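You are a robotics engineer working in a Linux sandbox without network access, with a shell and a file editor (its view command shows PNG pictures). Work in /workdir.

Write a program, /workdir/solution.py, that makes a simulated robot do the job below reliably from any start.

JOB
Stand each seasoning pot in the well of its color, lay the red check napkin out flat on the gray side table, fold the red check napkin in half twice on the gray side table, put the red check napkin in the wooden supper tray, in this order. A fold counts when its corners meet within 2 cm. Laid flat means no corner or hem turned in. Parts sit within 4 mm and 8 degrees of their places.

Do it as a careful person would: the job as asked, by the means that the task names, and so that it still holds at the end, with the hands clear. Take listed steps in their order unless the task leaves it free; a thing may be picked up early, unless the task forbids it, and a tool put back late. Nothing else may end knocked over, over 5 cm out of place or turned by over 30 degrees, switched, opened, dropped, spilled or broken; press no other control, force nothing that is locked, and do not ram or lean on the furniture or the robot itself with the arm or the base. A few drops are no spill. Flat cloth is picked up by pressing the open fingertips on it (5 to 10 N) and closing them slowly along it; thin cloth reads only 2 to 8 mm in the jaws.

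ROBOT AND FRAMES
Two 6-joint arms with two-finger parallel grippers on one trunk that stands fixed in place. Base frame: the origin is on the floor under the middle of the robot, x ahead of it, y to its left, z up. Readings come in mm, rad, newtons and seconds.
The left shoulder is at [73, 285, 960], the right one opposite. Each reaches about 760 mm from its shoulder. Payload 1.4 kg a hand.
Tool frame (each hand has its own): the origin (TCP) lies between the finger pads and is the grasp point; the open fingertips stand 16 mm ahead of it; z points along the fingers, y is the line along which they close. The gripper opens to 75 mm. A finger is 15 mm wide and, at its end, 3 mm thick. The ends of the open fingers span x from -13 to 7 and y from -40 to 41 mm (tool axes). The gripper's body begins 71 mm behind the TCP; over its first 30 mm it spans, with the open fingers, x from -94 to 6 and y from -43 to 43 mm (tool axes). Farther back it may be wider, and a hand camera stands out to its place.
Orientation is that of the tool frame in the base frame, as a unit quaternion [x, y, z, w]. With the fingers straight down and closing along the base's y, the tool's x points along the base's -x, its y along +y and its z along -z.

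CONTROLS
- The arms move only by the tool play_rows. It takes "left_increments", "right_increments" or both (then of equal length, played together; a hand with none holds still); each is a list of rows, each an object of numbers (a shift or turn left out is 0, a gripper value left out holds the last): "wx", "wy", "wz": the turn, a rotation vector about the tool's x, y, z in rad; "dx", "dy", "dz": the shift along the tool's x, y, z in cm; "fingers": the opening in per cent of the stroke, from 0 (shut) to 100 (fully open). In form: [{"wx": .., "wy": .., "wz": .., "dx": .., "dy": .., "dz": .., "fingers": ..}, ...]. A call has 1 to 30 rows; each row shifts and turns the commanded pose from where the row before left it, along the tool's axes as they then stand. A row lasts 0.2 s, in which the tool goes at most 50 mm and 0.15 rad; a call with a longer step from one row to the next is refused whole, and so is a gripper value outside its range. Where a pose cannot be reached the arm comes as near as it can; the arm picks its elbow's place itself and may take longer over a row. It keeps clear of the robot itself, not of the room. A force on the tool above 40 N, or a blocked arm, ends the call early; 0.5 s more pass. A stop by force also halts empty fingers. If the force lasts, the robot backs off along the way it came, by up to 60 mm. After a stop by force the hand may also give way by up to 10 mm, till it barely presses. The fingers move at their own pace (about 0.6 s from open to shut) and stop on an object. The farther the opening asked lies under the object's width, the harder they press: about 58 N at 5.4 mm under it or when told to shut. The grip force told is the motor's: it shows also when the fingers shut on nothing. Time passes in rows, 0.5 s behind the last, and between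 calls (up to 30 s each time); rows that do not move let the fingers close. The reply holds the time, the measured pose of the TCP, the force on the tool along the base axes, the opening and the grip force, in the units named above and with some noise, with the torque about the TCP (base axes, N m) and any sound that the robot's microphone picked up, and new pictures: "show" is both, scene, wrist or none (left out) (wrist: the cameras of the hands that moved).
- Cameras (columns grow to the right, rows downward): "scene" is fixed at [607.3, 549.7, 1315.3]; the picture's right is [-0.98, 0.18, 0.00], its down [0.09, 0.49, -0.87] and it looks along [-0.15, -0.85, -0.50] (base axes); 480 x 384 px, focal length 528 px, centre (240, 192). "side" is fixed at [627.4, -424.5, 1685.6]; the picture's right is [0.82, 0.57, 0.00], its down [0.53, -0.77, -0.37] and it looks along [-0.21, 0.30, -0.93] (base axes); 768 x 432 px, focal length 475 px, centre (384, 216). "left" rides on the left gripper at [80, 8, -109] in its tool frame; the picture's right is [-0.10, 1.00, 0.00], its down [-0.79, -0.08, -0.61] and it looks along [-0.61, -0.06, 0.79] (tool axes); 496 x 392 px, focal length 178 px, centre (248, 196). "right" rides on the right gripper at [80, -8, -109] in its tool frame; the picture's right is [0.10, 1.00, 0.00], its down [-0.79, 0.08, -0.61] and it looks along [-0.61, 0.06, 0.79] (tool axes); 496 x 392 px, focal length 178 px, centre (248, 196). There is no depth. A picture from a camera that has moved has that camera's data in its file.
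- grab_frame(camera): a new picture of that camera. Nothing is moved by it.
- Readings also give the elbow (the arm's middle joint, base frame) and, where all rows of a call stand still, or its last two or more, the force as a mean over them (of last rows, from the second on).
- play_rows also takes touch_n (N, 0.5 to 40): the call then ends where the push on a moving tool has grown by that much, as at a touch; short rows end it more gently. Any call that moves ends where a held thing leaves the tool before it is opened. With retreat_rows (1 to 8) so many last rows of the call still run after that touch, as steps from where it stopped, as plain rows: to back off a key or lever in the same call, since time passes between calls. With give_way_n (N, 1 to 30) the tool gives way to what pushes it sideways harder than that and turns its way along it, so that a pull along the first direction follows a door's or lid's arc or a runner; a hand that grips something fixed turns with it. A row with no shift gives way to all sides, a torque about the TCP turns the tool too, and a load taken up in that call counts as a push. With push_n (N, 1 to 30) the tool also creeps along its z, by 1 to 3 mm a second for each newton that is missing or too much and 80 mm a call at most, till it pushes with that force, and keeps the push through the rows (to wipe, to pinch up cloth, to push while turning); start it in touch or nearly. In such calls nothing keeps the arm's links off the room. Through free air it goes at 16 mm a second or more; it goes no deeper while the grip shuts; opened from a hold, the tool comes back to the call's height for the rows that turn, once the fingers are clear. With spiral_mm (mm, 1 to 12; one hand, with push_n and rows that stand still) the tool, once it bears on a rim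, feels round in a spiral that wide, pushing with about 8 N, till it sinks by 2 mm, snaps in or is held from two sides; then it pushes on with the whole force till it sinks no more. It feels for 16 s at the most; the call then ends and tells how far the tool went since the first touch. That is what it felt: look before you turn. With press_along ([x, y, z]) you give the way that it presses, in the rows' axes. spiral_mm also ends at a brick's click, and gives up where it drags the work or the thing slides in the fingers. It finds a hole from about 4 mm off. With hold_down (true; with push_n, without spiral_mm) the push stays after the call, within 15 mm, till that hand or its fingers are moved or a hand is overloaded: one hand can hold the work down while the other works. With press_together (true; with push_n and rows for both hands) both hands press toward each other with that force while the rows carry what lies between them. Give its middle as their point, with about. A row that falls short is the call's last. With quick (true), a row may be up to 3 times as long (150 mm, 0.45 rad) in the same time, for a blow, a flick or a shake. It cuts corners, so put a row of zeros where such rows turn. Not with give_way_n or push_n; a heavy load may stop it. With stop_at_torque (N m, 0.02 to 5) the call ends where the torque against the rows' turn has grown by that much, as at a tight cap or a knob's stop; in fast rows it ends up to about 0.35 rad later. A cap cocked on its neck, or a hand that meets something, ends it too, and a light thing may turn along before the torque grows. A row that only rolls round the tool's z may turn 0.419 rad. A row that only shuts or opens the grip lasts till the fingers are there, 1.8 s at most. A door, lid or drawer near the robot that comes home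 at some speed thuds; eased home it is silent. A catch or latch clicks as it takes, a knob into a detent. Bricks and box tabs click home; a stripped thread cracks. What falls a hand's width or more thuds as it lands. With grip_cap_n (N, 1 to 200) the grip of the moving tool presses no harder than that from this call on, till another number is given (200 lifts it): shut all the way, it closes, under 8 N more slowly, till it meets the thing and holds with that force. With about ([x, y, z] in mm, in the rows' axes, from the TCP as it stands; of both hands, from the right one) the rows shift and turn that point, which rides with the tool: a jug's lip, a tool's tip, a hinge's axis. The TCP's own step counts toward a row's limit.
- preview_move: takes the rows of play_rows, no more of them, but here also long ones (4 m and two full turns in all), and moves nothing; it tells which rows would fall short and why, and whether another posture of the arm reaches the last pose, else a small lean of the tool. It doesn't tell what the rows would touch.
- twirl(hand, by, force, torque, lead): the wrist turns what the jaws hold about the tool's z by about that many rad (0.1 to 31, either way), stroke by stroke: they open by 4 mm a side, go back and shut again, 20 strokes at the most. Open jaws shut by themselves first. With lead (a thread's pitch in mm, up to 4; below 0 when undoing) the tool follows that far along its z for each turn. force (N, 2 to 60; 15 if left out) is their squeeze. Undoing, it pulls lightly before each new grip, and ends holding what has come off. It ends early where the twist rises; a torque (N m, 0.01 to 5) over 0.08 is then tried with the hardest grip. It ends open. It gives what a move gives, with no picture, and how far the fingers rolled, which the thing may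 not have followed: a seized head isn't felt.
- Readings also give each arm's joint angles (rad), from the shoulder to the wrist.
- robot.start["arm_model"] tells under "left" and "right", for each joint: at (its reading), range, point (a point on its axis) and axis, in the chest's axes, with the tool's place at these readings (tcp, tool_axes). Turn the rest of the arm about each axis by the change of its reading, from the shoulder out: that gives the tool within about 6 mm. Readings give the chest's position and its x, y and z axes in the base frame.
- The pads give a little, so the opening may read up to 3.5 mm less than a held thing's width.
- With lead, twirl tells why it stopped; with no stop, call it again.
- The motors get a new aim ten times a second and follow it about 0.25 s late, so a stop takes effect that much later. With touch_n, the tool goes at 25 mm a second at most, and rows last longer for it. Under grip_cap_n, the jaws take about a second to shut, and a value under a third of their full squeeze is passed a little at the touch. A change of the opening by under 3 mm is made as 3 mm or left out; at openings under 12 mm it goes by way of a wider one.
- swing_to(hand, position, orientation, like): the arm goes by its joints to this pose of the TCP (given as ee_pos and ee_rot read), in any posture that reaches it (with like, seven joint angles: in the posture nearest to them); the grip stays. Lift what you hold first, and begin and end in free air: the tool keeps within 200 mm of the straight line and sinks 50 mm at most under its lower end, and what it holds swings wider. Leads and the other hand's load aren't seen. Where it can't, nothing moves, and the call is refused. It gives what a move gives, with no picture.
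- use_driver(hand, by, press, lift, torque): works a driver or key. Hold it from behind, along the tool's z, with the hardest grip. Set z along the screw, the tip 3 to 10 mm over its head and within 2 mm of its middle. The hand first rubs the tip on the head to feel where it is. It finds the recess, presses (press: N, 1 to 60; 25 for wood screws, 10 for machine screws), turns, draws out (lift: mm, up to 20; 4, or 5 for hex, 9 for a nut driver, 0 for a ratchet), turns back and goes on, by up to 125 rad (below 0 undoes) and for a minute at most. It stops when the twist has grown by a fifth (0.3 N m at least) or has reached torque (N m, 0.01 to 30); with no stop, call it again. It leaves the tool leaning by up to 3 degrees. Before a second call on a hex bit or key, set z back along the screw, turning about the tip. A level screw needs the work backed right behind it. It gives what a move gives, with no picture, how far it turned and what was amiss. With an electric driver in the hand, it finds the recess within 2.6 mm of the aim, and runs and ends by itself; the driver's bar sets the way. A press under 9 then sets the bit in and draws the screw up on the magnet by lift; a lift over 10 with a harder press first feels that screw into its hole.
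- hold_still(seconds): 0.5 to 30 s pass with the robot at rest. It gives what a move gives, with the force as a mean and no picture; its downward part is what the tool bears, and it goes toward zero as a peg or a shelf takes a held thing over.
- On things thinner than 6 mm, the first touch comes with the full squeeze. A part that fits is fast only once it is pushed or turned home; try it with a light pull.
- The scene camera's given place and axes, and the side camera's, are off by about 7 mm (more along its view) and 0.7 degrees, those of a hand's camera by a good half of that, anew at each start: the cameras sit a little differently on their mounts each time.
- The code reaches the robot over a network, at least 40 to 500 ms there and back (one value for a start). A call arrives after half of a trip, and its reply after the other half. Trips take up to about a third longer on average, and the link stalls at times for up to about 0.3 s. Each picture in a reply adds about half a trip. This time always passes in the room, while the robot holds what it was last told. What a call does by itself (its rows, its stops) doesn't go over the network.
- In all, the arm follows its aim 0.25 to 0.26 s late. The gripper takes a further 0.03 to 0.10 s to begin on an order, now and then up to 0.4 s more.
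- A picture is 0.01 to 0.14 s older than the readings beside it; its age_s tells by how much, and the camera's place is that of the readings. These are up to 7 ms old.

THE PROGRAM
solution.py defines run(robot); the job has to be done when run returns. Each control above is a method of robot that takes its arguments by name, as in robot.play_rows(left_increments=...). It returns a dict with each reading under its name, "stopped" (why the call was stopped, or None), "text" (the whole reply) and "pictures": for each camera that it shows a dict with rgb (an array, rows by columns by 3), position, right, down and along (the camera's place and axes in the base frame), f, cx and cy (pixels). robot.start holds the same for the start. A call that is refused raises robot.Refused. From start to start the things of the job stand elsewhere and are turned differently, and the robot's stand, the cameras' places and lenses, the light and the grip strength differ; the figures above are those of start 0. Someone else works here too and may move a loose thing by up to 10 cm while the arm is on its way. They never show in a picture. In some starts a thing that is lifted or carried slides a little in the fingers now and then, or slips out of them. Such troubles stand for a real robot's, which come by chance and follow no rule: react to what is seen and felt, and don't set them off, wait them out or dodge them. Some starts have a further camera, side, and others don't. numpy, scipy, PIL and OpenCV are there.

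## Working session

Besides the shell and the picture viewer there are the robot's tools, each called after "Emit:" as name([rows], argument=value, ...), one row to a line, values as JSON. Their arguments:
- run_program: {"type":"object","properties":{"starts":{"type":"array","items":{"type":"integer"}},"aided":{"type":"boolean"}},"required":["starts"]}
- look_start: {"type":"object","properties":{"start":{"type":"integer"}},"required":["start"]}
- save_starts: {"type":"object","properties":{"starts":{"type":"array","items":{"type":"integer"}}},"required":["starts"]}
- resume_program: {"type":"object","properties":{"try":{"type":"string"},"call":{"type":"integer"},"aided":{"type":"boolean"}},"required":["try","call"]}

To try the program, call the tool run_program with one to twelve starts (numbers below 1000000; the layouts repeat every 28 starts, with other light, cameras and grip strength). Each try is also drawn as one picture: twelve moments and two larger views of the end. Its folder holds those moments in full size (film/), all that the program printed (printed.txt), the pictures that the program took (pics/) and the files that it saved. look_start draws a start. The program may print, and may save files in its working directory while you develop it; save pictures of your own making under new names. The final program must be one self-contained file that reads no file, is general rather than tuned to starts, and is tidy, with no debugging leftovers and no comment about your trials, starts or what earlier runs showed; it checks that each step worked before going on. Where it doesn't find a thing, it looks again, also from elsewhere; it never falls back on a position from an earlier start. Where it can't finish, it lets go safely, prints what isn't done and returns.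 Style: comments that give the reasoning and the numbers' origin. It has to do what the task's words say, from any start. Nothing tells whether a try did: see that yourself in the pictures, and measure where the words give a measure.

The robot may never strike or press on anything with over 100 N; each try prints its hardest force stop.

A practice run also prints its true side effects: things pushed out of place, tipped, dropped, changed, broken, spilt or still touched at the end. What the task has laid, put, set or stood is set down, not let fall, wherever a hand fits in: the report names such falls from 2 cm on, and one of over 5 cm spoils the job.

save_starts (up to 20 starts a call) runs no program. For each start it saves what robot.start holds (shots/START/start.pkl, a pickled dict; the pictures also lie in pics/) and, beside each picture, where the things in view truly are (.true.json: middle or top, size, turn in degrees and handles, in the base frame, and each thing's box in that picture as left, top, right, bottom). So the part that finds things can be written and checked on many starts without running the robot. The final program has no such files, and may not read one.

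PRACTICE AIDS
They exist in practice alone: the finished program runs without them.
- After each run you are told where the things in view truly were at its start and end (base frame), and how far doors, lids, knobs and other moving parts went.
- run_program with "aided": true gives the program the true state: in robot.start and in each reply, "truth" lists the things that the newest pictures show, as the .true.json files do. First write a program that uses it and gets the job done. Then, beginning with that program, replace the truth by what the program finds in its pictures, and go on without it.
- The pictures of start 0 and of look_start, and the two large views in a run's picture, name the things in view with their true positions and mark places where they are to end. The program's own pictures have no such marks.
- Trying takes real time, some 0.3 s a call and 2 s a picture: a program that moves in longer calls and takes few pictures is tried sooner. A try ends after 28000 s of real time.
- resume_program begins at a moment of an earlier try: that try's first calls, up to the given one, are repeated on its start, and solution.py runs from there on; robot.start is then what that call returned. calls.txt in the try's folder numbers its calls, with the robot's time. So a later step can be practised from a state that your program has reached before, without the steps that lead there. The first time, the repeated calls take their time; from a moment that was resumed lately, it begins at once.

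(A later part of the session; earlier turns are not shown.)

```bash
cd /workdir; cat src/75_spread.py dev/e20.py dev/cloth3.py dev/devtools.py
```

```text
# ------------------------------------------------------- spreading the napkin
TABLE_FRONT = -250.0      # in the room's frame, as are all places below
FREE_MIDDLES = (313, 335, 352)   # y of the napkin's middle: between the tray and the neighbours, or more to the left
HANG_Z = 1040.0           # the napkin's length over the table
PINCH_OPENING = 44.0
LEAST_SPAN = 85.0         # between two pinches, which only hands that lean apart can manage
CORNER_INSET = 55.0       # a pinch nearer to a corner leaves it curled
# The ways of the fingertips (x, height) that lay a hanging napkin down, away from the robot (1) or
# towards it (-1). They go farther than its length, so that its trailing hem is dragged straight.
LAYING = {1: ((-245, 297), (-193, 262), (-135, 205), (-75, 115), (-25, 35), (10, 12), (42, 6)),
          -1: ((60, 297), (70, 215), (15, 185), (-50, 140), (-115, 80), (-165, 28), (-198, 12), (-228, 6))}
HEAP_LAYING = ((50, 297), (60, 215), (15, 175), (-60, 125), (-125, 60), (-170, 12))


def survey_cloth(rig):
    """Three views cover the free table without the hand in the way."""
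    rig.park("left")
    rig.grip({"right": 75})
    poses = [rig.vantage("right", place(rig.room, [x, 325, TABLE_Z]), 960, heading, 0)
             for x, heading in ((-150, 5), (-40, 10), (70, 15))]
    views = [rig.look_from("right", pose) for pose in poses if pose]
    rig.park("right")
    return Sight(views, place(rig.room, [-290, 100, 0]), place(rig.room, [WALLS[0], 520, 0]), CLOTH_Z - 1)


class Hold:
    """Two points to pinch. The napkin is laid down with the side `out` ahead."""

    def __init__(self, merit, points, out, on_hem):
        self.merit, self.out, self.on_hem = merit, unit(at(out, 0)), on_hem
        self.points = [at(point, CLOTH_Z) for point in points]
        self.wide = on_hem and np.linalg.norm(points[1] - points[0]) > 160


def on_table(rig, points):
    return points[within(rig.room, np.c_[points, 0 * points[:, 0]])[:, 0] > TABLE_FRONT + 14]


def hem_holds(rig, sight, found):
    """Holds on hems that lie in the open, as far apart as these can be followed."""
    for patch in found:
        for k, hem in enumerate(patch.hems):
            if len(hem) < 2:
                continue
            out = unit(np.mean([STEPS[k] @ patch.nodes[index][1] for index in hem], 0))
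            along = np.array([-out[1], out[0]])
            line, ends, corners = [patch.nodes[index][0] for index in hem], np.zeros(2), np.zeros(2, bool)
            for i, sign in enumerate((-1, 1)):
                step, side = STEPS[(k + sign) % 4], patch.hems[(k + sign) % 4]
                last = max(hem, key=lambda index: step @ index)
                missing = step @ np.subtract(side[0], last) if len(side) > 1 else -1
                corners[i] = 0 <= missing < 5
                if corners[i]:
                    ends[i] = sign * patch.nodes[last][0] @ along + CHECK * (1 + missing) - CORNER_INSET
                else:
                    line += list(sight.outline(patch.nodes[last][0] + CHECK * out, sign * along, out) - CHECK * out)
                    ends[i] = max(sign * along @ point for point in line) - 12
            # A short straight edge without a corner may as well be a fold.
            if not corners.any() and len(hem) < 10:
                continue
            if not corners.all():
                ends += corners * np.clip(135 - ends.sum(), 0, 12)
                ends -= ~corners * max(ends.sum() - (CHECK * CHECKS - 2 * CORNER_INSET), 0) / (~corners).sum()
            line = np.array(sorted(line, key=lambda point: point @ along))
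            points = np.array([s * along + np.interp(s, line @ along, line @ out) * out for s in ends * [-1, 1]])
            if ends.sum() > LEAST_SPAN and len(on_table(rig, points)) == 2:
                yield Hold(7 * len(hem) + ends.sum() + 25 * corners.sum(), points, out, True)


def heap_holds(rig, sight, inset):
    """Holds on opposite ends of whatever lies there."""
    cloth = on_table(rig, sight.points)
    for line in range(30, 151, 15):
        s = cloth @ towards(line)[:2]
        ends = [cloth[abs(sign * s - (sign * s).max() + inset) < 19].mean(0) for sign in (-1, 1)]
        across = np.cross(UP, at(ends[1] - ends[0], 0))
        yield Hold(0.5 * np.linalg.norm(across), ends, across, False)


def pair(rig, middle, line, width, **options):
    """A station with both hands on a level line of this bearing, from the right hand to the left one."""
    return Station({hand: middle + SIDE[hand] * width / 2 * towards(line) for hand in SIDE},
                   rot_z(np.radians(line - 90)), **options)


def laying(rig, hold, lead, y, width):
    """The stations from where the napkin hangs to where it is let go."""
    way = LAYING[lead] if hold.on_hem else HEAP_LAYING
    return [pair(rig, place(rig.room, [x, y, CLOTH_Z + z]), 90 + np.degrees(rig.room[2]), width,
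                 care=(0.4 + ramp(z, 200, 50)) * (1 if hold.on_hem else 0.05),
                 level=SIDE if z < 8 and hold.wide else ()) for x, z in way]


def plan_spread(rig, hold, lead, y):
    """The whole way for one hold: over it, on it, up, round until the hands are side by side, and down."""
    line = bearing(np.cross(UP, lead * hold.out))
    right, left = sorted(hold.points, key=lambda point: point @ towards(line))
    middle, line, width = (left + right) / 2, bearing(left - right), np.linalg.norm(left - right)
    down = laying(rig, hold, lead, y, width)
    top, turn = sum(down[0].tips.values()) / 2, wrap(90 + np.degrees(rig.room[2]) - line)
    if abs(turn) > 115:
        return None
    care = 1 if hold.on_hem else 0.02
    grip = pair(rig, middle, line, width)
    up = [pair(rig, at(middle + s * (top - middle), z), line + s * turn, width, care=0.4 * care)
          for s, z in ((0, 810), (0.15, 890), (0.45, 960), (0.75, 1015))]
    return plan_way(rig, taking(grip.tips, grip.frame, care) + up + down, PINCH_OPENING)


def span(rig):
    return np.linalg.norm(tip(rig, "left") - tip(rig, "right"))


def pull_taut(rig, hold, lead, y):
    """Move the hands apart until they lag, which they do by 1 mm for each newton. Returns their span."""
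    width = span(rig)
    while width < 330 and width - span(rig) < 7 and all(holds_cloth(rig, hand) for hand in SIDE):
        width += 12
        plan = plan_way(rig, laying(rig, hold, lead, y, width)[:1], 10, held=True)
        if not plan:
            break
        follow(rig, plan[1], step=12)
    LOG('   taut', round(width), round(span(rig)), rig.opening('left'), rig.opening('right'))
    return span(rig) - 3


def spread(rig, hold, lead, y, way):
    """Lift the napkin by this hold, stretch it and lay it down."""
    way = take(rig, way, PINCH_OPENING)
    if not way:
        return False
    follow(rig, way[:5], step=25)
    width = pull_taut(rig, hold, lead, y)
    DEBUG_LOOK(rig, 'taut')
    down = None
    while not down and width > 70:
        down = plan_way(rig, laying(rig, hold, lead, y, width), PINCH_OPENING, held=True)
        width -= 25
    follow(rig, down[1] if down else way[4:], step=15)
    DEBUG_LOOK(rig, 'low')
    if hold.wide:
        for hand in SIDE:
            unpinch(rig, hand, PINCH_OPENING - 6, SIDE[hand] * towards(90))
    else:
        rig.grip({hand: 36 for hand in SIDE})
    withdraw(rig, SIDE)
    return True


def choose_spread(rig, sight, found, liking, inset=31):
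    """The most promising of the holds that the arms can manage, with its direction, place and way."""
    options = [(hold.merit + liking[lead] + 40 * lead * hold.out[0], hold, lead)
               for hold in hem_holds(rig, sight, found) for lead in (1, -1)]
    options += [(hold.merit, hold, -1) for hold in heap_holds(rig, sight, inset)]
    best = (-np.inf,)
    for merit, hold, lead in sorted(options, key=lambda option: -option[0]):
        for y in FREE_MIDDLES if merit - 10 > best[0] else ():
            plan = plan_spread(rig, hold, lead, y)
            LOG('   option', round(merit), hold.on_hem, lead, y, [within(rig.room, p)[:2].round().tolist() for p in hold.points], plan and round(plan[0]))
            if plan and merit - 0.6 * plan[0] > best[0]:
                best = merit - 0.6 * plan[0], hold, lead, y, plan[1]
            if plan and plan[0] < 60:
                break
    return best[1:]
def run(robot):
    rig = dev_start(robot); hist = []; last = None; opens = [0]
    for op in range(8):
        sight = survey_cloth(rig); found = patches(sight); NAP(rig, f'op{op}'); hist.append(rig.open); opens.append(rig.open)
        LOG('   patches', [len(p.nodes) for p in found], found and [len(h) for h in found[0].hems])
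        if (rig.open > 0.92 and last == 1) or op == 7: break
        liking = {1: 40, -1: 0} if last != 1 or opens[-1] > opens[-2] + 0.1 else {1: -60, -1: 0}
        choice = choose_spread(rig, sight, found, liking)
        if not choice: hist.append('noplan'); break
        last = choice[1]; hist.append(('hem' if choice[0].on_hem else 'heap') + '%+d' % last)
        LOG('OP', hist[-1], choice[2], [within(rig.room, p)[:2].round().tolist() for p in choice[0].points])
        try: spread(rig, *choice)
        except Trouble as e: LOG('TROUBLE', e); hist.append(str(e)); break
    print(*hist)


def W(rig, x, y, z): return place(rig.room, [x, y, z])
def NAP(rig, tag=''):
    t = {t['name']: t for t in LAST_TRUTH[0] or [] if 'centre' in t}.get('red check napkin')
    if t is None: LOG('   NAP', tag, None); return
    c = np.array(t['own_corners'], float); rig.corners = c; rig.open = t.get('lies_open') or 0
    LOG('NAP', tag, 'view', _n[0], (c - at(rig.room, 0)).round().astype(int).tolist(), t.get('lies_open'), t.get('top_z'), 'sides', np.linalg.norm(c - np.roll(c, 1, 0), axis=1).round().astype(int).tolist(), 't', rig.reading['t'], 'real', round(time.time() - T0), 'call', _calls[0])
    return c
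def DEBUG_LOOK(rig, tag):
    rig.look('scene'); NAP(rig, tag)
_calls = [0]
def dev_start(robot):
    rig = dev_rig(robot)
    if robot.start['t'] == 0:
        try: seat_pots(rig)
        except Trouble as e: print('POTS', e)
        rig.park('right')
        pickle.dump((rig.cal.state, rig.cal.cov, rig.fixed), open(f'/workdir/cache/{START}.pkl', 'wb'))
    rig.handled = None; rig.grip({'right': 75}, grip_cap_n=200)
    LOG('CLOTH'); return rig


# ---- development only
import pickle, time, os, json
np.set_printoptions(precision=1, suppress=True, linewidth=170)
T0 = time.time()
def save_cal(rig): pickle.dump((rig.cal.state, rig.cal.cov, rig.fixed), open('cal.pkl', 'wb'))
import re
START = int(re.search(r'start(\d+)', os.getcwd()).group(1))
def dev_rig(robot):
    if robot.start['t'] == 0:
        rig = Rig(robot); rig.calibrate(); save_cal(rig)
        pickle.dump((rig.cal.state, rig.cal.cov, rig.fixed), open(f'/workdir/cache/{START}.pkl', 'wb'))
        return rig
    state, cov, fixed = pickle.load(open(f'/workdir/cache/{START}.pkl', 'rb'))
    robot.start['pictures'] = {n: None for n in fixed}
    rig = Rig(robot); rig.cal.state, rig.cal.cov = state, cov; rig.room = rig.cal.tray.copy()
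    rig.pots = {c: well_top(rig, c) for c in COLOURS}
    return rig
_look = Rig.look
_n = [0]
def _dev_look(self, name):
    g = self.robot.grab_frame(camera=name)
    view = View(name, g['pictures'][name], self.reading)
    self.cal.pose_view(view)
    if name in SIDE: view.hide_hand(view.tool, view.opening)
    _n[0] += 1; LAST_TRUTH[0] = g.get('truth')
    os.makedirs('views', exist_ok=True)
    pickle.dump(dict(name=name, picture=g['pictures'][name], reading={k: v for k, v in self.reading.items() if k not in ('pictures', 'truth', 'arm_model')}, camera=view.camera, tool=getattr(view, 'tool', None),
                     tools={h: self.tool(h) for h in SIDE}, truth=g.get('truth'), tray=self.cal.tray.copy()), open(f'views/{_n[0]:03d}_{name}.pkl', 'wb'))
    return view
Rig.look = _dev_look
_logf = open('log.txt', 'a')
def LOG(*a): print(*a, file=_logf, flush=True)
def ANGLES(R):
    d = R @ [0, 1, 0]; return int(round(np.degrees(np.arctan2(-d[0], d[1])))), int(round(np.degrees(np.arccos(-R[2, 2]))))
def DEBUG_HOVER(rig, colour, hover, foot):
    v = rig.look('right'); T = {t['name']: t for t in LAST_TRUTH[0] or [] if 'centre' in t}
    if colour + ' seasoning pot' in T and 'wooden supper tray' in T:
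        W = np.array(T['wooden supper tray']['centre'][:2]) + WELLS[COLOURS.index(colour), :2]; P = T[colour + ' seasoning pot']
        p, R = rig.tool('right')
        LOG('hover', colour, 'true off', np.array(P['centre']) - at(W, 797.5), 'tilt', P['tilt'], 'tray', rig.cal.tray[:2] - T['wooden supper tray']['centre'][:2])
LAST_TRUTH = [None]
_play = Rig.play
def _dev_play(self, rows, **o):
    r = _play(self, rows, **o)
    if r: LOG('   STOP', list(rows), r[:90], self.reading['t'])
    if re.search('short|reach|itself|other', self.reading['text']): LOG('   TEXT', [l[:200] for l in self.reading['text'].split('\n') if re.search('short|reach|itself|other', l)])
    snd = [l for l in self.reading['text'].split('\n') if 'sound' in l or 'heard' in l or 'thud' in l]
    if snd: LOG('   SOUND', snd, self.reading['t'])
    return r
Rig.play = _dev_play
```

```bash
cd /workdir; cat src/40_rig.py src/50_potsight.py
```

```text
# -------------------------------------------------------------------- motion
class Rig:
    """Both arms, commanded by true poses: (position, rotation) pairs in the base frame."""

    def __init__(self, robot):
        self.robot, self.reading = robot, robot.start
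        self.command = {hand: read_pose(self.reading, hand) for hand in SIDE}
        self.touched = {}   # hand: its height when a stop or a push last shifted its command
        self.fixed = [name for name in robot.start["pictures"] if name not in SIDE]
        self.cal = Calibration(np.zeros(3), self.fixed + list(SIDE))
        self.room = None   # the tray's frame at the start, which tells where the walls are
        self.pots = {}   # colour: middle of the cap, for the pots that stand somewhere
        self.handled = None   # the colour of the pot that the fingers are meant to touch

    def joints(self, hand):
        return np.delete(self.reading[hand + "_joint angles"], 2)

    def tool(self, hand):
        """Where the hand is."""
        return self.cal.true_tool(hand, self.joints(hand), read_pose(self.reading, hand))

    def goal(self, hand):
        """Where the hand was last told to be."""
        q = inverse(hand, *self.command[hand])
        return self.cal.true_tool(hand, self.joints(hand) if q is None else q, self.command[hand])

    def opening(self, hand):
        return self.reading[hand + "_gripper_width"]

    def clearance(self, hand, pose, opening=75.0, ignore=None):
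        """The least gap between the hand and the trunk or the room, pots included and the table's top left out."""
        points = hand_points(hand, pose, opening)
        x, y, z = np.moveaxis(points, -1, 0)
        u, v, _ = np.moveaxis(within(self.room, points), -1, 0)
        gaps = [WALLS[0] - u, v - WALLS[1], np.maximum(x - TRUNK_X, z - TRUNK_Z)]
        gaps += [np.max([front - u, right - v, z - top], 0) for front, right, top in NEIGHBOURS]
        gaps += [np.maximum(np.hypot(x - cap[0], y - cap[1]) - POT_RADIUS, z - cap[2] - CAP_RISE)
                 for colour, cap in self.pots.items() if colour != ignore]
        return np.min(gaps, (0, -1))

    def slack(self, hand, pose):
        """How far (rad) the arm stays from its joints' limits in this pose; below 0 out of reach."""
        q = self.cal.read_joints(hand, pose)
        return -1.0 if q is None else min((q - JOINT_MIN).min(), (JOINT_MAX - q).min())

    def play(self, rows, **options):
        """Play rows for one or both hands; returns why they stopped early, or None."""
        self.reading = self.robot.play_rows(**{hand + "_increments": r for hand, r in rows.items()}, **options)
        lost = self.reading["stopped"] or "push_n" in options or "out of reach" in self.reading["text"]
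        for hand in rows:
            p, R = self.command[hand]
            for row in rows[hand]:
                p = p + R @ [10 * row.get(k, 0) for k in ("dx", "dy", "dz")]
                R = R @ rot([row.get(k, 0) for k in ("wx", "wy", "wz")])
            self.command[hand] = p, R
            # A stop or a push shifts the command by an unknown amount. The reading stands in
            # for it, and does so well once the hand has come free of what it touched.
            height = self.tool(hand)[0][2]
            if lost or height > self.touched.get(hand, np.inf) + 8:
                self.command[hand] = read_pose(self.reading, hand)
                self.touched[hand] = height if lost else np.inf
        return self.reading["stopped"]

    def move(self, paths, step=40.0, opening=None, **options):
        """Go along straight lines through lists of poses, one list for each hand that moves,
        by `step` mm a row at the most. Returns why the move stopped early, or None."""
        true = {hand: self.goal(hand) for hand in paths}
        told = {hand: self.command[hand] for hand in paths}
        rows = {hand: [] for hand in paths}
        width = {hand: self.opening(hand) if opening is None else opening for hand in paths}
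        least = {hand: min(0, self.clearance(hand, true[hand], width[hand], self.handled) - 1) for hand in paths}
        for poses in zip(*paths.values()):
            ends = dict(zip(paths, poses))
            count = int(max(max(np.linalg.norm(p - true[hand][0]) / step,
                                np.linalg.norm(rotvec(true[hand][1].T @ R)) / min(0.13, step / 120))
                            for hand, (p, R) in ends.items())) + 1
            for hand in paths:
                for i in range(count):
                    pose = between(true[hand], ends[hand], (i + 1) / count)
                    q = self.cal.read_joints(hand, pose)
                    if q is None or self.clearance(hand, pose, width[hand], self.handled) < least[hand]:
                        raise Trouble(f"the {hand} hand has no way to {ends[hand][0].round()}")
                    (p0, R0), (p1, R1) = told[hand], forward(hand, q)[:2]
                    row = np.r_[R0.T @ (p1 - p0) / 10, rotvec(R0.T @ R1)].tolist()
                    rows[hand].append(dict(zip(("dx", "dy", "dz", "wx", "wy", "wz"), row)))
                    told[hand] = p1, R1
            true = ends
        for r in rows.values():
            if opening is not None:
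                r[0]["fingers"] = opening / 0.75
        for first in range(0, len(r), 30):
            if self.play({hand: r[first:first + 30] for hand, r in rows.items()}, **options):
                return self.reading["stopped"]
        return None

    def go(self, paths, **options):
        """A move through free air, where nothing should stop it."""
        stopped = self.move(paths, **options)
        if stopped:
            raise Trouble(stopped)

    def grip(self, openings, **options):
        self.play({hand: [{"fingers": mm / 0.75}] for hand, mm in openings.items()}, **options)

    def look(self, name):
        """A new picture, placed by the calibration, with the hands masked out."""
        view = View(name, self.robot.grab_frame(camera=name)["pictures"][name], self.reading)
        self.cal.pose_view(view)
        if name in SIDE:
            view.hide_hand(view.tool, view.opening)
        return view

    def travel(self, hand, pose, opening=None, step=40.0):
        """Go from one pose above all things to another, by the roomiest of a few ways."""
        start = self.goal(hand)
        floor = min(start[0][2], pose[0][2])
        hub = np.array([330.0, 240 * SIDE[hand], max(floor, 930)])
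        out, back = [(p - 110 * outward(hand, p) + 20 * UP, R) for p, R in (start, pose)]
        ways = [[pose], [(pose[0], start[1]), pose], [(start[0], pose[1]), pose], [back, pose], [out, pose],
                [out, back, pose], [(hub, start[1]), (hub, pose[1]), pose]]
        q0, q1 = inverse(hand, *start), inverse(hand, *pose)
        if q0 is not None and q1 is not None:
            arc = [forward(hand, q)[:2] for q in np.linspace(q0, q1, int(abs(q1 - q0).max() / 0.25) + 2)[1:-1]]
            ways.append([(at(p, max(p[2], floor)), R) for p, R in arc] + [pose])
        other = arm_balls(OTHER[hand], self.goal(OTHER[hand]))

        def gap(pose):
            return min(self.clearance(hand, pose, self.opening(hand)), gap_between(arm_balls(hand, pose), other) + 10)

        enough = min(20, gap(start) - 2, gap(pose) - 2)

        def room(way):
            poses = [between(a, b, t) for a, b in zip([start] + way, way) for t in np.linspace(0, 1, 4 + 12 // len(way))[1:]]
            if min(self.slack(hand, pose) for pose in poses) < 0:
                return -np.inf
            return min([enough] + [gap(pose) for pose in poses])

        self.go({hand: max(ways, key=room)}, opening=opening, step=step)

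    def settle(self, hand, pose, tolerance=0.8):
        """The soft joints come to rest a little off their command; move it until they don't."""
        for _ in range(3):
            miss = pose[0] - self.tool(hand)[0]
            if np.linalg.norm(miss) > tolerance:
                self.go({hand: [(self.goal(hand)[0] + miss, pose[1])]}, step=10)

    def rise(self, hands, mm, **options):
        self.go({hand: [(self.goal(hand)[0] + mm * UP, self.goal(hand)[1])] for hand in hands}, **options)

    def press(self, hand, rows, newtons, **options):
        """Press straight down, however the hand leans."""
        return self.play({hand: rows}, push_n=newtons, press_along=(-self.tool(hand)[1][2]).tolist(), **options)

    def park(self, hand):
        """High up in front of its own shoulder, out of the other hand's way."""
        self.travel(hand, (np.array([215.0, 320 * SIDE[hand], 1000]), aim(0, 5)))

    def look_from(self, hand, pose):
        self.travel(hand, pose)
        return self.look(hand)

    def vantage(self, hand, target, height, heading, lean, tilt=0.0):
        """A pose with the TCP at `height` from which the camera sees `target` just above the
        fingertips; it leans further if the arm is too short. None if there is no such pose."""
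        for more in range(0, 45, 5):
            R = aim(heading, lean + more) @ rot_x(np.radians(tilt))
            sight = R @ [-0.33, 0, 0.94]
            camera = R @ [80, 0, -109]
            p = target + sight * (height + camera[2] - target[2]) / sight[2] - camera
            if self.slack(hand, (p, R)) > 0.1 and self.clearance(hand, (p, R)) > 25:
                return p, R
        return None

    def calibrate(self):
        """Find the tray, then look at it with each hand from several sides. Returns the pictures."""
        views = [View(name, picture, self.reading) for name, picture in self.robot.start["pictures"].items()]
        tray = find_tray(views)
        if tray is None:
            raise Trouble("the tray is not to be seen")
        self.cal.state[:3] = tray
        for view in views:
            if view.name in self.fixed:
                self.cal.see_tray(view, rough=True)
        self.room = self.cal.tray.copy()
        self.park("left")
        tours = {"right": [(-110, 0, 960, 0, 10, 0), (-90, 30, 900, -40, 5, 10), (-100, 60, 940, -30, 15, -10),
                           (-140, 20, 880, 15, 0, -8), (-80, 90, 960, 10, 15, 12)],
                 "left": [(-70, 60, 960, -70, 30, 0), (-90, 60, 900, -45, 35, 12), (-60, 80, 920, -90, 30, -15),
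                          (-60, 70, 990, -60, 40, 0), (-70, 90, 880, -65, 25, 5)]}
        seen = []
        for hand, tour in tours.items():
            poses = [self.vantage(hand, place(self.cal.tray, [x, y, 750]), *angles) for x, y, *angles in tour]
            views = [self.look_from(hand, pose) for pose in poses if pose]
            self.cal.see_fingertips(views)
            fits = 0
            for view in views + views[:2]:
                view.free[:] = 1
                self.cal.pose_view(view)
                view.hide_hand(view.tool, view.opening)
                fits += self.cal.see_tray(view, rough=fits < 2)
            if fits < 2:
                raise Trouble(f"the {hand} hand's camera does not find the tray")
            self.park(hand)
            seen += views
        self.room = self.cal.tray.copy()
        return seen


# --------------------------------------------------------------- seeing pots
COLOURS = ("green", "red", "black", "white")   # of the wells, from the tray's right to its left
# A cap is a dome of this radius and rise, with seven holes in its top. Places of pots are
# those of the dome's base, CAP_HEIGHT above the foot.
CAP_RADIUS, CAP_RISE, CAP_HEIGHT, HOLE_RING = 15.5, 6.5, 50.5, 4.8


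class Map:
    """A picture laid out on a level plane: brightness and chroma (as logs) on a grid in x and y."""

    def __init__(self, view, low, high, z, step):
        self.low, self.step, self.view, self.z = np.array(low[:2], float), step, view, z
        self.xy = np.stack(np.meshgrid(np.arange(low[0], high[0], step), np.arange(low[1], high[1], step),
                                       indexing="ij"), -1)
        uv = view.project(np.concatenate([self.xy, np.full(self.xy.shape[:2] + (1,), z)], -1))
        self.rgb = sample(view.image, uv)
        self.seen = (sample(view.free, uv) > 0.99).astype(np.float32)
        gray = np.median(view.image[view.free > 0].mean(1))
        self.features = np.dstack([np.log(np.maximum(self.rgb.mean(2), 1) / gray), *chroma(self.rgb)])

    def read(self, layer, xy):
        return sample(layer, ((xy - self.low) / self.step + 0.5)[..., ::-1])

    def mean(self, layer, radius):
        n = 2 * int(radius / self.step) + 1
        disc = cv2.getStructuringElement(cv2.MORPH_ELLIPSE, (n, n)).astype(np.float32)
        return cv2.filter2D(layer, -1, disc / disc.sum())

    def lean(self, xy):
        """How far the line of sight to these points goes sideways for each mm that it rises."""
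        return (self.view.camera[0][:2] - xy) / (self.view.camera[0][2] - self.z)

    def open_sides(self, xy, out):
        """Which directions from a cap at xy show the background; the others show the pot's body."""
        lean = self.lean(xy)
        return (lean @ out.T < 0.08 + 0.25 * np.linalg.norm(lean, axis=-1, keepdims=True)).astype(np.float32)

    def dome(self, xy, out):
        """The points, counted from xy, where the outline of a cap there has these normals."""
        lean = self.lean(xy)[..., None, :] * CAP_RISE
        along = (lean * out).sum(-1, keepdims=True)
        return (CAP_RADIUS ** 2 * out + along * lean) / np.hypot(CAP_RADIUS, along)


def circle(count):
    a = np.linspace(0, 2 * np.pi, count, endpoint=False)
    return np.c_[np.cos(a), np.sin(a)]


def stands_out(colour, inside, outside):
    """How far features differ from others in the way that a pot of this colour does."""
    d = inside - outside
    return np.hypot(d[..., 1], d[..., 2]) + {"white": 1.5, "black": -1.0}.get(colour, 0) * d[..., 0]


def pot_coloured(colour, features):
    """The caps measure u = -0.6 (green), 1.0 (red) and 0 (the others); the black one is 0.7
    darker than the table, the white one 0.6 brighter, but no brighter than that in the shade."""
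    bright, u, v = np.moveaxis(features, -1, 0)
    if colour == "green":
        return ramp(u, -0.15, -0.3)
    if colour == "red":
        return ramp(u, 0.5, 0.7) * ramp(v, 0.4, 0.25)
    return ramp(abs(u), 0.16, 0.1) * (ramp(bright, -0.4, -0.2) if colour == "white" else ramp(bright, -0.15, -0.35))


def cap_scores(plane, colour):
    """For each point of a map at cap height: how much it looks like the middle of such a cap
    (0 to 1), and whether that could be told."""
    # The napkin has checks in two of the colours, but none is as large as a cap.
    pure = ramp(plane.mean(pot_coloured(colour, plane.features), 14), 0.5, 0.75 if colour == "black" else 0.85)
    if colour == "black":
        # A shadow may be as dark, but it has neither holes nor a gleam.
        bright = cv2.GaussianBlur(plane.features[..., 0], (0, 0), 0.8 / plane.step)
        speckle = plane.mean((bright - cv2.GaussianBlur(bright, (0, 0), 3 / plane.step)) ** 2, 9)
        pure *= ramp(speckle, 0.02 ** 2, 0.055 ** 2)
    inside, around = plane.mean(plane.features, 11), plane.mean(plane.features, 3)
    out = circle(16)
    rim = plane.xy[:, :, None] + plane.dome(plane.xy, out) + 6 * out
    weight = plane.open_sides(plane.xy, out) * (plane.read(plane.mean(plane.seen, 3), rim) > 0.9)
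    contrast = ramp(stands_out(colour, inside[:, :, None], plane.read(around, rim)), 0.1, 0.35)
    told = (plane.mean(plane.seen, 11) > 0.9) & (weight.sum(2) >= 5)
    return pure * ((contrast * weight).sum(2) / (weight.sum(2) + 1e-6)) ** 2 * told, told


def fit_holes(view, colour, guess):
    """The middle of a black or white cap near `guess` by its seven holes, or None."""
    plane = Map(view, guess - 28, guess + 28, guess[2] + CAP_RISE, 0.5)

    def dots(layer):
        return cv2.GaussianBlur(layer, (0, 0), 1.0) - cv2.GaussianBlur(layer, (0, 0), 3.5)

    grid = np.stack(np.mgrid[-7.5:7.6:0.5, -7.5:7.6:0.5], -1)[:, :, None]
    picture = dots(plane.features[..., 0] * (1 if colour == "black" else -1))
    disc = (np.linalg.norm(grid[:, :, 0], axis=2) < 7.6).astype(np.float32)
    score = 0
    for turn in range(6):
        holes = np.vstack([[0, 0], HOLE_RING * circle(36)[turn::6]])
        pattern = dots(np.exp(-0.5 * ((grid - holes) ** 2).sum(3)).sum(2).astype(np.float32))
        score = np.maximum(score, np.nan_to_num(cv2.matchTemplate(picture, pattern, cv2.TM_CCOEFF_NORMED, mask=disc)))
    if score.max() < 0.68:   # holes correlate by 0.8 or more, grain and edges by 0.6 at most
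        return None
    return at(plane.xy[15:-15, 15:-15][score > 0.9 * score.max()].mean(0), guess[2])


def fit_outline(view, colour, guess):
    """The middle of the cap near `guess` by the side of its outline that stands free, or None."""
    plane = Map(view, guess - 55, guess + 55, guess[2], 1.0)
    score = cap_scores(plane, colour)[0] * (np.linalg.norm(plane.xy - guess[:2], axis=2) < 20)
    if score.max() < 0.45:
        return None
    centre = plane.xy[score > 0.9 * score.max()].mean(0)
    out, radii = circle(48), np.arange(-7, 7.1, 0.5)
    for _ in range(4):
        rim = plane.dome(centre, out)
        rays = centre + rim + radii[:, None, None] * out
        line = plane.read(cv2.GaussianBlur(plane.features, (0, 0), 0.8), rays.swapaxes(0, 1))
        step = stands_out(colour, line[:, :-4], line[:, 4:])
        step = np.maximum(step - 0.5 * step.max(1, keepdims=True), 0) * (step.max(1, keepdims=True) > 0.08)
        use = (plane.open_sides(centre, out) > 0) & (plane.read(plane.seen, rays[:-6]).min(0) > 0.9) & step.any(1)
        if use.sum() < 12:
            return None
        miss = (step @ radii[2:-2])[use] / step[use].sum(1)
        shift = np.zeros(2)
        for _ in range(5):
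            w = 1 / (1 + (miss - out[use] @ shift) ** 2)
            shift = np.linalg.solve(out[use].T @ (out[use] * w[:, None]) + 0.1 * np.eye(2), out[use].T @ (w * miss))
        centre = centre + shift
    return at(centre, guess[2]) if w.mean() > 0.5 else None


def steepness(view, point):
    return unit(view.camera[0] - point)[2]


def fit_cap(view, colour, guess):
    """Gray outlines get lost among shadows, but there the holes show well, unless seen very flatly."""
    by_holes = colour in ("black", "white") and steepness(view, guess) > 0.6
    return (fit_holes if by_holes else fit_outline)(view, colour, guess)


def find_pots(views, tray, colours):
    """Where pots stand on the table: the views have to show a cap at the same place,
    and a close fit in one of them has to bear it out."""
    corners = place(tray, [[-260, WALLS[1], 0], [WALLS[0], 495, 0]])
    planes = [Map(view, corners[0], corners[1], TABLE_Z + CAP_HEIGHT, 2.0) for view in views]
    xy = planes[0].xy
    on_table = (abs((xy - tray[:2]) @ rot_z(tray[2])[:2, :2]) > TRAY_HALF + 8).any(2)
    found = {}
    for colour in colours:
        scores, told = np.array([cap_scores(plane, colour) for plane in planes]).swapaxes(0, 1)
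        near = np.array([cv2.dilate(s, np.ones((5, 5))) for s in scores]) * told
        score = (scores + near).sum(0) / (2 * told.sum(0) + 2) * on_table
        for _ in range(8):
            i = np.unravel_index(score.argmax(), score.shape)
            if score[i] < 0.3:
                break
            guess = at(xy[i], planes[0].z)
            fits = [fit_cap(view, colour, guess) for view, sees in zip(views, told)
                    if sees[i] and steepness(view, guess) > 0.6]
            if any(fit is not None for fit in fits):
                found[colour] = np.median([fit for fit in fits if fit is not None], axis=0)
                break
            score[np.linalg.norm(xy - xy[i], axis=2) < 20] = 0
    return found
```

```bash
cd /workdir; cat src/55_pots.py; cat dev/lib.py dev/states.py dev/lat.py dev/t27.py dev/pv.py dev/build.py
```

```text
# -------------------------------------------------------------- seating pots
POT_HAND = "right"   # the tray and all places where pots stand are within its reach
GRIP_DEPTH = 6.0     # of the TCP under the cap's dome: the fingertips stay above the tray's rim
CARRY_Z = 817.0      # of a carried pot's foot: over the other pots (802) and the heaped napkin


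def well_top(rig, colour):
    """Where the cap of a seated pot is."""
    return place(rig.cal.tray, at(WELLS[COLOURS.index(colour)], TRAY_FLOOR_Z + CAP_HEIGHT))


def survey_pots(rig, colours, height):
    """Look over the whole free table for these pots."""
    spots = ((-200, -50, -15), (-190, 90, 0), (-180, 230, 15), (-150, 370, 35), (-30, 340, 30), (-40, 210, 15))
    poses = [rig.vantage(POT_HAND, place(rig.room, [x, y, TABLE_Z + CAP_HEIGHT]), height, heading, 5)
             for x, y, heading in spots]
    rig.grip({POT_HAND: 75})
    views = [rig.look_from(POT_HAND, pose) for pose in poses[::-1] if pose]
    for colour in colours:
        rig.pots.pop(colour, None)
    rig.pots.update(find_pots(views, rig.cal.tray, colours))


def plan_pot(rig, colour):
    """How to hold a pot: a merit and the hand's orientations at the pot and at its well. Both have
    the same lean, so that the pot stays upright. Upright fingers are the most exact, but beside
    the wall only a hand that leans towards it has room. None if there is no room at all."""
    plans = []
    for lean in range(0, 49, 8):
        ends = []
        for top, opening, enough in ((rig.pots[colour], 52, 18), (well_top(rig, colour), 44, 9)):
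            options = [(-99, 0)]
            for heading in range(-120, 121, 15):
                poses = [(top + (z - GRIP_DEPTH) * UP, aim(heading, lean)) for z in (0, 25, 77)]
                if min(rig.slack(POT_HAND, pose) for pose in poses[::2]) > 0.1:
                    gap = min(rig.clearance(POT_HAND, pose, opening, colour) for pose in poses)
                    options.append((min(gap, enough) - abs(heading) / 90, heading))
            ends.append(max(options))
        if min(ends)[0] > 2:
            plans.append((ends[0][0] + ends[1][0] - lean / 16, aim(ends[0][1], lean), aim(ends[1][1], lean)))
    return max(plans, key=lambda plan: plan[0], default=None)


def holds_pot(rig):
    return 28 < rig.opening(POT_HAND) < 38   # a pot reads 33


def pick_pot(rig, colour, R):
    """Take the pot by its cap and lift it. Returns where its foot is in the tool frame, or None."""
    top = rig.pots[colour]
    rig.travel(POT_HAND, (top + (77 - GRIP_DEPTH) * UP, R), opening=52)
    # Look from close by: that is more exact, and the pot may have been moved meanwhile.
    fits = []
    for height in (71, 45):
        rig.go({POT_HAND: [(top + height * UP, R)]})
        fits.append(fit_cap(rig.look(POT_HAND), colour, top))
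        top = top if fits[-1] is None else fits[-1]
    if all(fit is None for fit in fits):
        rig.rise([POT_HAND], 40)
        return None
    rig.pots[colour] = top
    rig.go({POT_HAND: [(top + 30 * UP, R)]})
    rig.settle(POT_HAND, (top + 30 * UP, R), 1.5)
    if not rig.move({POT_HAND: [(rig.goal(POT_HAND)[0] - (30 + GRIP_DEPTH) * UP, R)]}, step=12):
        rig.grip({POT_HAND: 0}, grip_cap_n=35)
    if not holds_pot(rig):
        rig.grip({POT_HAND: 52})
        rig.rise([POT_HAND], 77, step=20)
        return None
    p, R = rig.tool(POT_HAND)
    foot = R.T @ (at(top, TABLE_Z) - p) * [1, 0, 1]   # the closing fingers have centred it
    del rig.pots[colour]
    rig.move({POT_HAND: [(rig.goal(POT_HAND)[0] + (CARRY_Z - TABLE_Z) * UP, R)]}, step=15)
    return foot


def look_at_tray(rig, hand):
    """Fit the tray in a new picture of this hand. It is light and may have slid, and leaving
    it some freedom also takes up what the hand strays in just this posture."""
    view = rig.look(hand)
    if holds_pot(rig):
        view.hide(view.tool[0] + np.array([[x, y, z] for x in (-22, 22) for y in (-22, 22) for z in (-50, 15)]))
    rig.cal.loosen_tray(3)
    if not rig.cal.see_tray(view):
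        LOG('   tray not fitted', getattr(view, 'stats', None))
        rig.cal.loosen_tray(20)
        rig.cal.see_tray(view, rough=True)
    return view


def let_pot_go(rig):
    """Open just enough to clear the neighbours, and rise."""
    rig.grip({POT_HAND: 44})
    rig.rise([POT_HAND], 75, step=15)


def put_pot(rig, colour, R, foot, origin):
    """Carry the held pot to its well and seat it. If it won't go in, stand it where it was."""
    def pose(z):
        return at(well_top(rig, colour), z) - R @ foot, R

    def foot_z():
        p, R = rig.tool(POT_HAND)
        return (p + R @ foot)[2]

    def sink(mm):
        rig.move({POT_HAND: [(rig.goal(POT_HAND)[0] - mm * UP, R)]}, step=5)
        LOG('   foot', round(foot_z(), 1), rig.reading['right_ft_force'])

    try:
        rig.travel(POT_HAND, pose(CARRY_Z), step=25)
    except Trouble:
        if not holds_pot(rig):
            return False
        raise
    for feel_round in (False, True):
        look_at_tray(rig, POT_HAND)
        if not holds_pot(rig) or rig.move({POT_HAND: [pose(RING_Z + 7)]}, step=12):
            break
        rig.settle(POT_HAND, pose(RING_Z + 7))
        DEBUG_HOVER(rig, colour, pose(RING_Z + 7), foot)
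        # The arm gives by about 1 mm for each newton, so a pot that meets the ring bears lightly.
        sink(15)
        if foot_z() < RING_Z - 2.5:
            sink(foot_z() - TRAY_FLOOR_Z)
        elif feel_round:
            rig.press(POT_HAND, [{}] * 6, 6, spiral_mm=7)
        if holds_pot(rig) and foot_z() < RING_Z - 7:   # the well is 17 deep
            let_pot_go(rig)
            return True
        rig.rise([POT_HAND], CARRY_Z - foot_z(), step=15)
    if holds_pot(rig):
        rig.travel(POT_HAND, (origin[0] + (CARRY_Z - TABLE_Z) * UP, origin[1]), step=25)
        rig.move({POT_HAND: [(origin[0] + 20 * UP, origin[1])]}, step=12)
        rig.press(POT_HAND, [{}] * 12, 4)
        let_pot_go(rig)
    return False


def unseated_pots(rig):
    """The colours whose cap does not show over its well, seen from two sides if need be."""
    missing = list(COLOURS)
    for heading in (0, -25):
        pose = rig.vantage(POT_HAND, place(rig.cal.tray, [WELLS[0, 0], 0, 800]), 910, heading, 0)
        if missing and pose:
            rig.travel(POT_HAND, pose, opening=75)
            view = look_at_tray(rig, POT_HAND)
            fits = {colour: fit_cap(view, colour, well_top(rig, colour)) for colour in missing}
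            LOG('check', {c: None if f is None else (f - well_top(rig, c))[:2].round(1).tolist() for c, f in fits.items()})
            missing = [colour for colour, fit in fits.items()
                       if fit is None or np.linalg.norm(fit - well_top(rig, colour)) > 5]
    return missing


def seat_pots(rig):
    todo, lost = list(COLOURS), True
    for attempt in range(12):
        if not todo:
            todo = unseated_pots(rig)
            if not todo:
                return
            lost = True
        if lost:
            survey_pots(rig, todo, 930 - 20 * (attempt % 3))
            LOG('survey', {c: p[:2].round().tolist() for c, p in rig.pots.items() if c in todo})
        plans = [(plan_pot(rig, colour), colour) for colour in todo if colour in rig.pots]
        # The pot with most room goes first, which makes room for the others.
        plans = sorted((plan for plan in plans if plan[0]), key=lambda plan: -plan[0][0])
        lost = True
        if plans:
            (_, R_pot, R_well), colour = plans[0]
            rig.handled = colour
            LOG('plan', colour, [ANGLES(R) for R in (R_pot, R_well)])
            foot = pick_pot(rig, colour, R_pot)
            origin = (rig.goal(POT_HAND)[0] - (CARRY_Z - TABLE_Z) * UP, R_pot)
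            if foot is not None and put_pot(rig, colour, R_well, foot, origin):
                todo.remove(colour)
                rig.pots[colour], lost = well_top(rig, colour), False
            LOG('done', colour, foot is not None, not lost, rig.reading['t'])
    raise Trouble("not seated: the " + ", ".join(todo) + " pot")
import glob,pickle,sys,json
sys.path.insert(0,'/workdir/dev')
for _f in sorted(glob.glob('/workdir/src/[0-8]*.py')): exec(compile(open(_f).read(),_f,'exec'))
np.set_printoptions(precision=2,suppress=True,linewidth=170)
from mont import mont
def truth_of(i):
    th={}
    for f in glob.glob(f'/workdir/shots/{i}/pics/*.true.json'):
        for t in json.load(open(f))['things']: th[t['name']+('_top' if 'top' in t else '')]=t
    return th
def load_view(f):
    d=pickle.load(open(f,'rb'));v=View(d['name'],d['picture'],d['reading']);v.camera=d['camera'];v.d=d;v.file=f
    if v.name in SIDE: v.tool=d['tool'];v.hide_hand(v.tool,v.opening)
    v.truth={t['name']:t for t in d['truth'] or [] if 'centre' in t}
    return v
def bgr(im): return np.clip(im[...,::-1],0,255).astype(np.uint8)
def ortho(v,x0,x1,y0,y1,res=1.,z=742):
    X,Y=np.meshgrid(np.arange(x1,x0,-res),np.arange(y1,y0,-res),indexing='ij')
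    im=bgr(sample(v.image,v.project(np.stack([X,Y,0*X+z],-1)))*1.3).copy()
    for x in range(int(x0)//50*50+50,int(x1),50):
        for y in range(int(y0)//50*50+50,int(y1),50): cv2.circle(im,(int((y1-y)/res),int((x1-x)/res)),1,(255,255,0),-1)
        cv2.putText(im,str(x),(0,int((x1-x)/res)),0,.35,(255,255,0))
    for y in range(int(y0)//50*50+50,int(y1),50): cv2.putText(im,str(y),(int((y1-y)/res)-10,im.shape[0]-3),0,.35,(255,255,0))
    n=v.truth.get('red check napkin')
    if n:
        for i,c in enumerate(n['own_corners']):
            c=v.on_plane(v.project(np.array(c,float)),z);cv2.putText(im,str(i),(int((y1-c[1])/res)+3,int((x1-c[0])/res)),0,.4,(0,255,0));cv2.circle(im,(int((y1-c[1])/res),int((x1-c[0])/res)),2,(0,255,0),-1)
    return im
class FakeRobot:
    def __init__(s, fixed):
        s.start={'pictures':{n:None for n in fixed},'t':1}
        for h in SIDE:
            p,R=np.array([215.,320*SIDE[h],1000]),aim(0,5)
            s.start.update({h+'_ee_pos':p,h+'_ee_rot':Rotation.from_matrix(R).as_quat(),h+'_joint angles':np.insert(inverse(h,p,R),2,0),h+'_gripper_width':75.})
def fake_rig(start,tray=None):
    state,cov,fixed=pickle.load(open(f'/workdir/cache/{start}.pkl','rb'))
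    rig=Rig(FakeRobot(fixed));rig.cal.state,rig.cal.cov=state,cov
    if tray is not None: rig.cal.state[:3]=tray
    rig.room=rig.cal.tray.copy();rig.pots={c:well_top(rig,c) for c in COLOURS};return rig
def LOG(*a): pass
# usage: states.py run[,run] starts [scale] : orthophotos of all NAP-tagged hand views
from lib import *
import re,os
ims=[];lab=[];cols=0;rowsl=[]
pat=sys.argv[4] if len(sys.argv)>4 else '.'
for s in sys.argv[2].split(','):
    d=f'/workdir/runs/{sys.argv[1]}_start{s}';row=[]
    for l in open(d+'/log.txt'):
        m=re.match(r'NAP (\S+) view (\d+)',l)
        if not m or not re.search(pat,m.group(1)): continue
        f=glob.glob(f'{d}/views/{int(m.group(2)):03d}_*.pkl')[0]
        if 'scene' in f or 'side' in f: continue
        n=int(m.group(2));vs=[load_view(g) for k in (n-2,n-1,n) for g in glob.glob(f'{d}/views/{k:03d}_right.pkl')]
        t=vs[0].d['tray'];res=1/float(sys.argv[3])
        X,Y=np.meshgrid(np.arange(t[0]+170,t[0]-290,-res),np.arange(t[1]+530,t[1]+100,-res),indexing='ij');Q=np.stack([X,Y,0*X+742],-1)
        w=np.array([(sample(v.free,v.project(Q))>.99)*(unit(v.camera[0]-Q)[...,2]+.01)/np.linalg.norm(v.camera[0]-Q,axis=2) for v in vs])
        I=np.array([sample(v.image,v.project(Q)) for v in vs]);im=np.take_along_axis(I,w.argmax(0)[None,...,None],0)[0]
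        im=bgr(im*200/np.percentile(im[...,0],97)).copy()
        nn=vs[-1].truth.get('red check napkin')
        for i,c in enumerate(nn['own_corners'] if nn else []):
            u,v=int((t[1]+530-c[1])/res),int((t[0]+170-c[0]-3)/res);cv2.circle(im,(u,v),2,(0,255,0),-1);cv2.putText(im,str(i),(u+3,v),0,.4,(0,255,0))
        row.append((im,f'{s} {m.group(1)}'))
    rowsl.append(row)
cols=max(map(len,rowsl))
if len(rowsl)==1 or cols<3:
    flat=[x for r in rowsl for x in r];mont([x[0] for x in flat],cols=min(len(flat),int(1700/flat[0][0].shape[1])),labels=[x[1] for x in flat])
else:
    for r in rowsl: r+=[(np.zeros_like(rowsl[0][0][0]),'')]*(cols-len(r))
    mont([x[0] for r in rowsl for x in r],cols=cols,labels=[x[1] for r in rowsl for x in r])
# usage: lat.py run:start:view[:n] ...
from lib import *
def sight_of(spec):
    r,s,n,*k=spec.split(':');n=int(n);k=int(k[0]) if k else 3
    vs=[load_view(g) for i in range(n-k+1,n+1) for g in glob.glob(f'/workdir/runs/{r}_start{s}/views/{i:03d}_*.pkl') if 'right' in g or 'left' in g]
    t=vs[-1].d['tray'];S=Sight(vs,place(t,[-290,100,0]),place(t,[164,520,0]),742);S.truth=vs[-1].truth.get('red check napkin');S.tray=t;return S
def draw(S,sc=2,marks=True):
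    im=bgr(S.rgb*215/np.percentile(S.rgb[...,0],98))[::-1,::-1];im=cv2.resize(im,None,fx=sc,fy=sc,interpolation=cv2.INTER_CUBIC)
    hi=S.xy[-1,-1]
    def px(p): return int(((hi[1]-p[1])/1.5+.5)*sc),int(((hi[0]-p[0])/1.5+.5)*sc)
    S.px=px
    for i,c in enumerate(S.truth['own_corners'] if S.truth else []): cv2.circle(im,px([c[0]+3,c[1]]),3,(0,255,0),1);cv2.putText(im,str(i),px([c[0]+3,c[1]-5]),0,.4,(0,255,0))
    if marks:
      for n,P in enumerate(patches(S)):
        col=[(255,255,0),(255,0,255),(0,255,255),(255,128,0)][n%4]
        for idx,(p,ax) in P.nodes.items():
            for d in STEPS:
                o=tuple(idx+d)
                if o in P.nodes: cv2.line(im,px(p),px(P.nodes[o][0]),col,1)
        for d,H in zip(STEPS,P.hems):
            for idx in H: p,ax=P.nodes[idx];cv2.circle(im,px(p+CHECK*(d@ax)),2,(255,0,0),-1)
    return im
if __name__=='__main__':
    ims=[]
    for a in sys.argv[1:]:
        S=sight_of(a);im=draw(S,2);x,y=S.px(S.points.mean(0));im=np.pad(im,((220,220),(220,220),(0,0)))[y+50:y+390,x+10:x+430] if S.area<3e4 else cv2.resize(im,(420,454));ims.append(im);print(a,[len(P.nodes) for P in patches(S)],[len(h) for h in patches(S)[0].hems] if patches(S) else '')
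    mont(ims,cols=4,labels=sys.argv[1:])
from lat import *
import time,lib
def LOG(*a): print(*a)
lib.LOG=LOG
def ANGLES(R):
    d = R @ [0, 1, 0]; return int(round(np.degrees(np.arctan2(-d[0], d[1])))), int(round(np.degrees(np.arccos(-R[2, 2])))), int(round(np.degrees(np.arcsin(R[2,1]))))
ims=[]
for a in sys.argv[1:]:
    S=sight_of(a);rig=fake_rig(int(a.split(':')[1]),tray=S.tray);t=time.time()
    print(a);b=choose_spread(rig,S,patches(S),{1:40,-1:0});print(round(time.time()-t,1),'s')
    if b:
        print('  BEST',b[0].on_hem,b[1:3])
        for h in SIDE: print('  ',h,[ANGLES(p[h][1]) for p in b[3] if h in p][::2])
    im=draw(S,1.4)
    for H in hem_holds(rig,S,patches(S)): cv2.line(im,S.px(H.points[0]),S.px(H.points[1]),(0,200,0),1)
    if b: cv2.line(im,S.px(b[0].points[0]),S.px(b[0].points[1]),(0,0,0),2)
    ims.append(im)
mont(ims,cols=4,labels=sys.argv[1:])
# usage: pv.py rundir idx,idx,... [cols] : views by number; hand views cropped round the fingers; o<n> = orthophoto of views n-1,n
from lib import *
d='/workdir/runs/'+sys.argv[1];ims=[];lab=[]
def orth(vs,res=1.1,box=(-270,170,100,530)):
    t=vs[0].d['tray']
    X,Y=np.meshgrid(np.arange(t[0]+box[1],t[0]+box[0],-res),np.arange(t[1]+box[3],t[1]+box[2],-res),indexing='ij');Q=np.stack([X,Y,0*X+742],-1)
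    w=np.array([(sample(v.free,v.project(Q))>.99)*(unit(v.camera[0]-Q)[...,2]+.01)/np.linalg.norm(v.camera[0]-Q,axis=2) for v in vs])
    I=np.array([sample(v.image,v.project(Q)) for v in vs]);im=np.take_along_axis(I,w.argmax(0)[None,...,None],0)[0]
    im=bgr(im*210/np.percentile(im[...,0],98)).copy();nn=vs[-1].truth.get('red check napkin')
    for i,c in enumerate(nn['own_corners'] if nn else []):
        u,v=int((t[1]+box[3]-c[1])/res),int((t[0]+box[1]-c[0]-3)/res);cv2.circle(im,(u,v),2,(0,255,0),-1);cv2.putText(im,str(i),(u+3,v),0,.4,(0,255,0))
    return im
def V(n): return load_view(glob.glob(f'{d}/views/{n:03d}_*.pkl')[0])
for a in sys.argv[2].split(','):
    if a[0]=='o': im=orth([V(int(a[1:])-1),V(int(a[1:]))])
    elif a[0]=='t': im=orth([V(int(a[1:]))],.8,(-160,160,-150,170))
    else:
        v=V(int(a));im=bgr(v.image*1.2)
        if v.name in SIDE: im=cv2.resize(im[0:260,100:400],None,fx=1.33,fy=1.33,interpolation=cv2.INTER_CUBIC)
        else:
            u,w=v.project(np.r_[v.d['tray'][:2]+[-60,260],800]).astype(int);u,w=max(u-133,0),max(w-125,0);im=cv2.resize(im[w:w+250,u:u+266],None,fx=1.5,fy=1.5,interpolation=cv2.INTER_CUBIC)
    ims.append(im);lab.append(a)
mont(ims,cols=int(sys.argv[3]) if len(sys.argv)>3 else 4,labels=lab)
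import glob,sys
files=sorted(glob.glob('/workdir/src/[0-8]*.py'))+(sys.argv[1:] or ['/workdir/src/90_run.py'])
open('/workdir/solution.py','w').write(''.join(open(f).read() for f in files))
```

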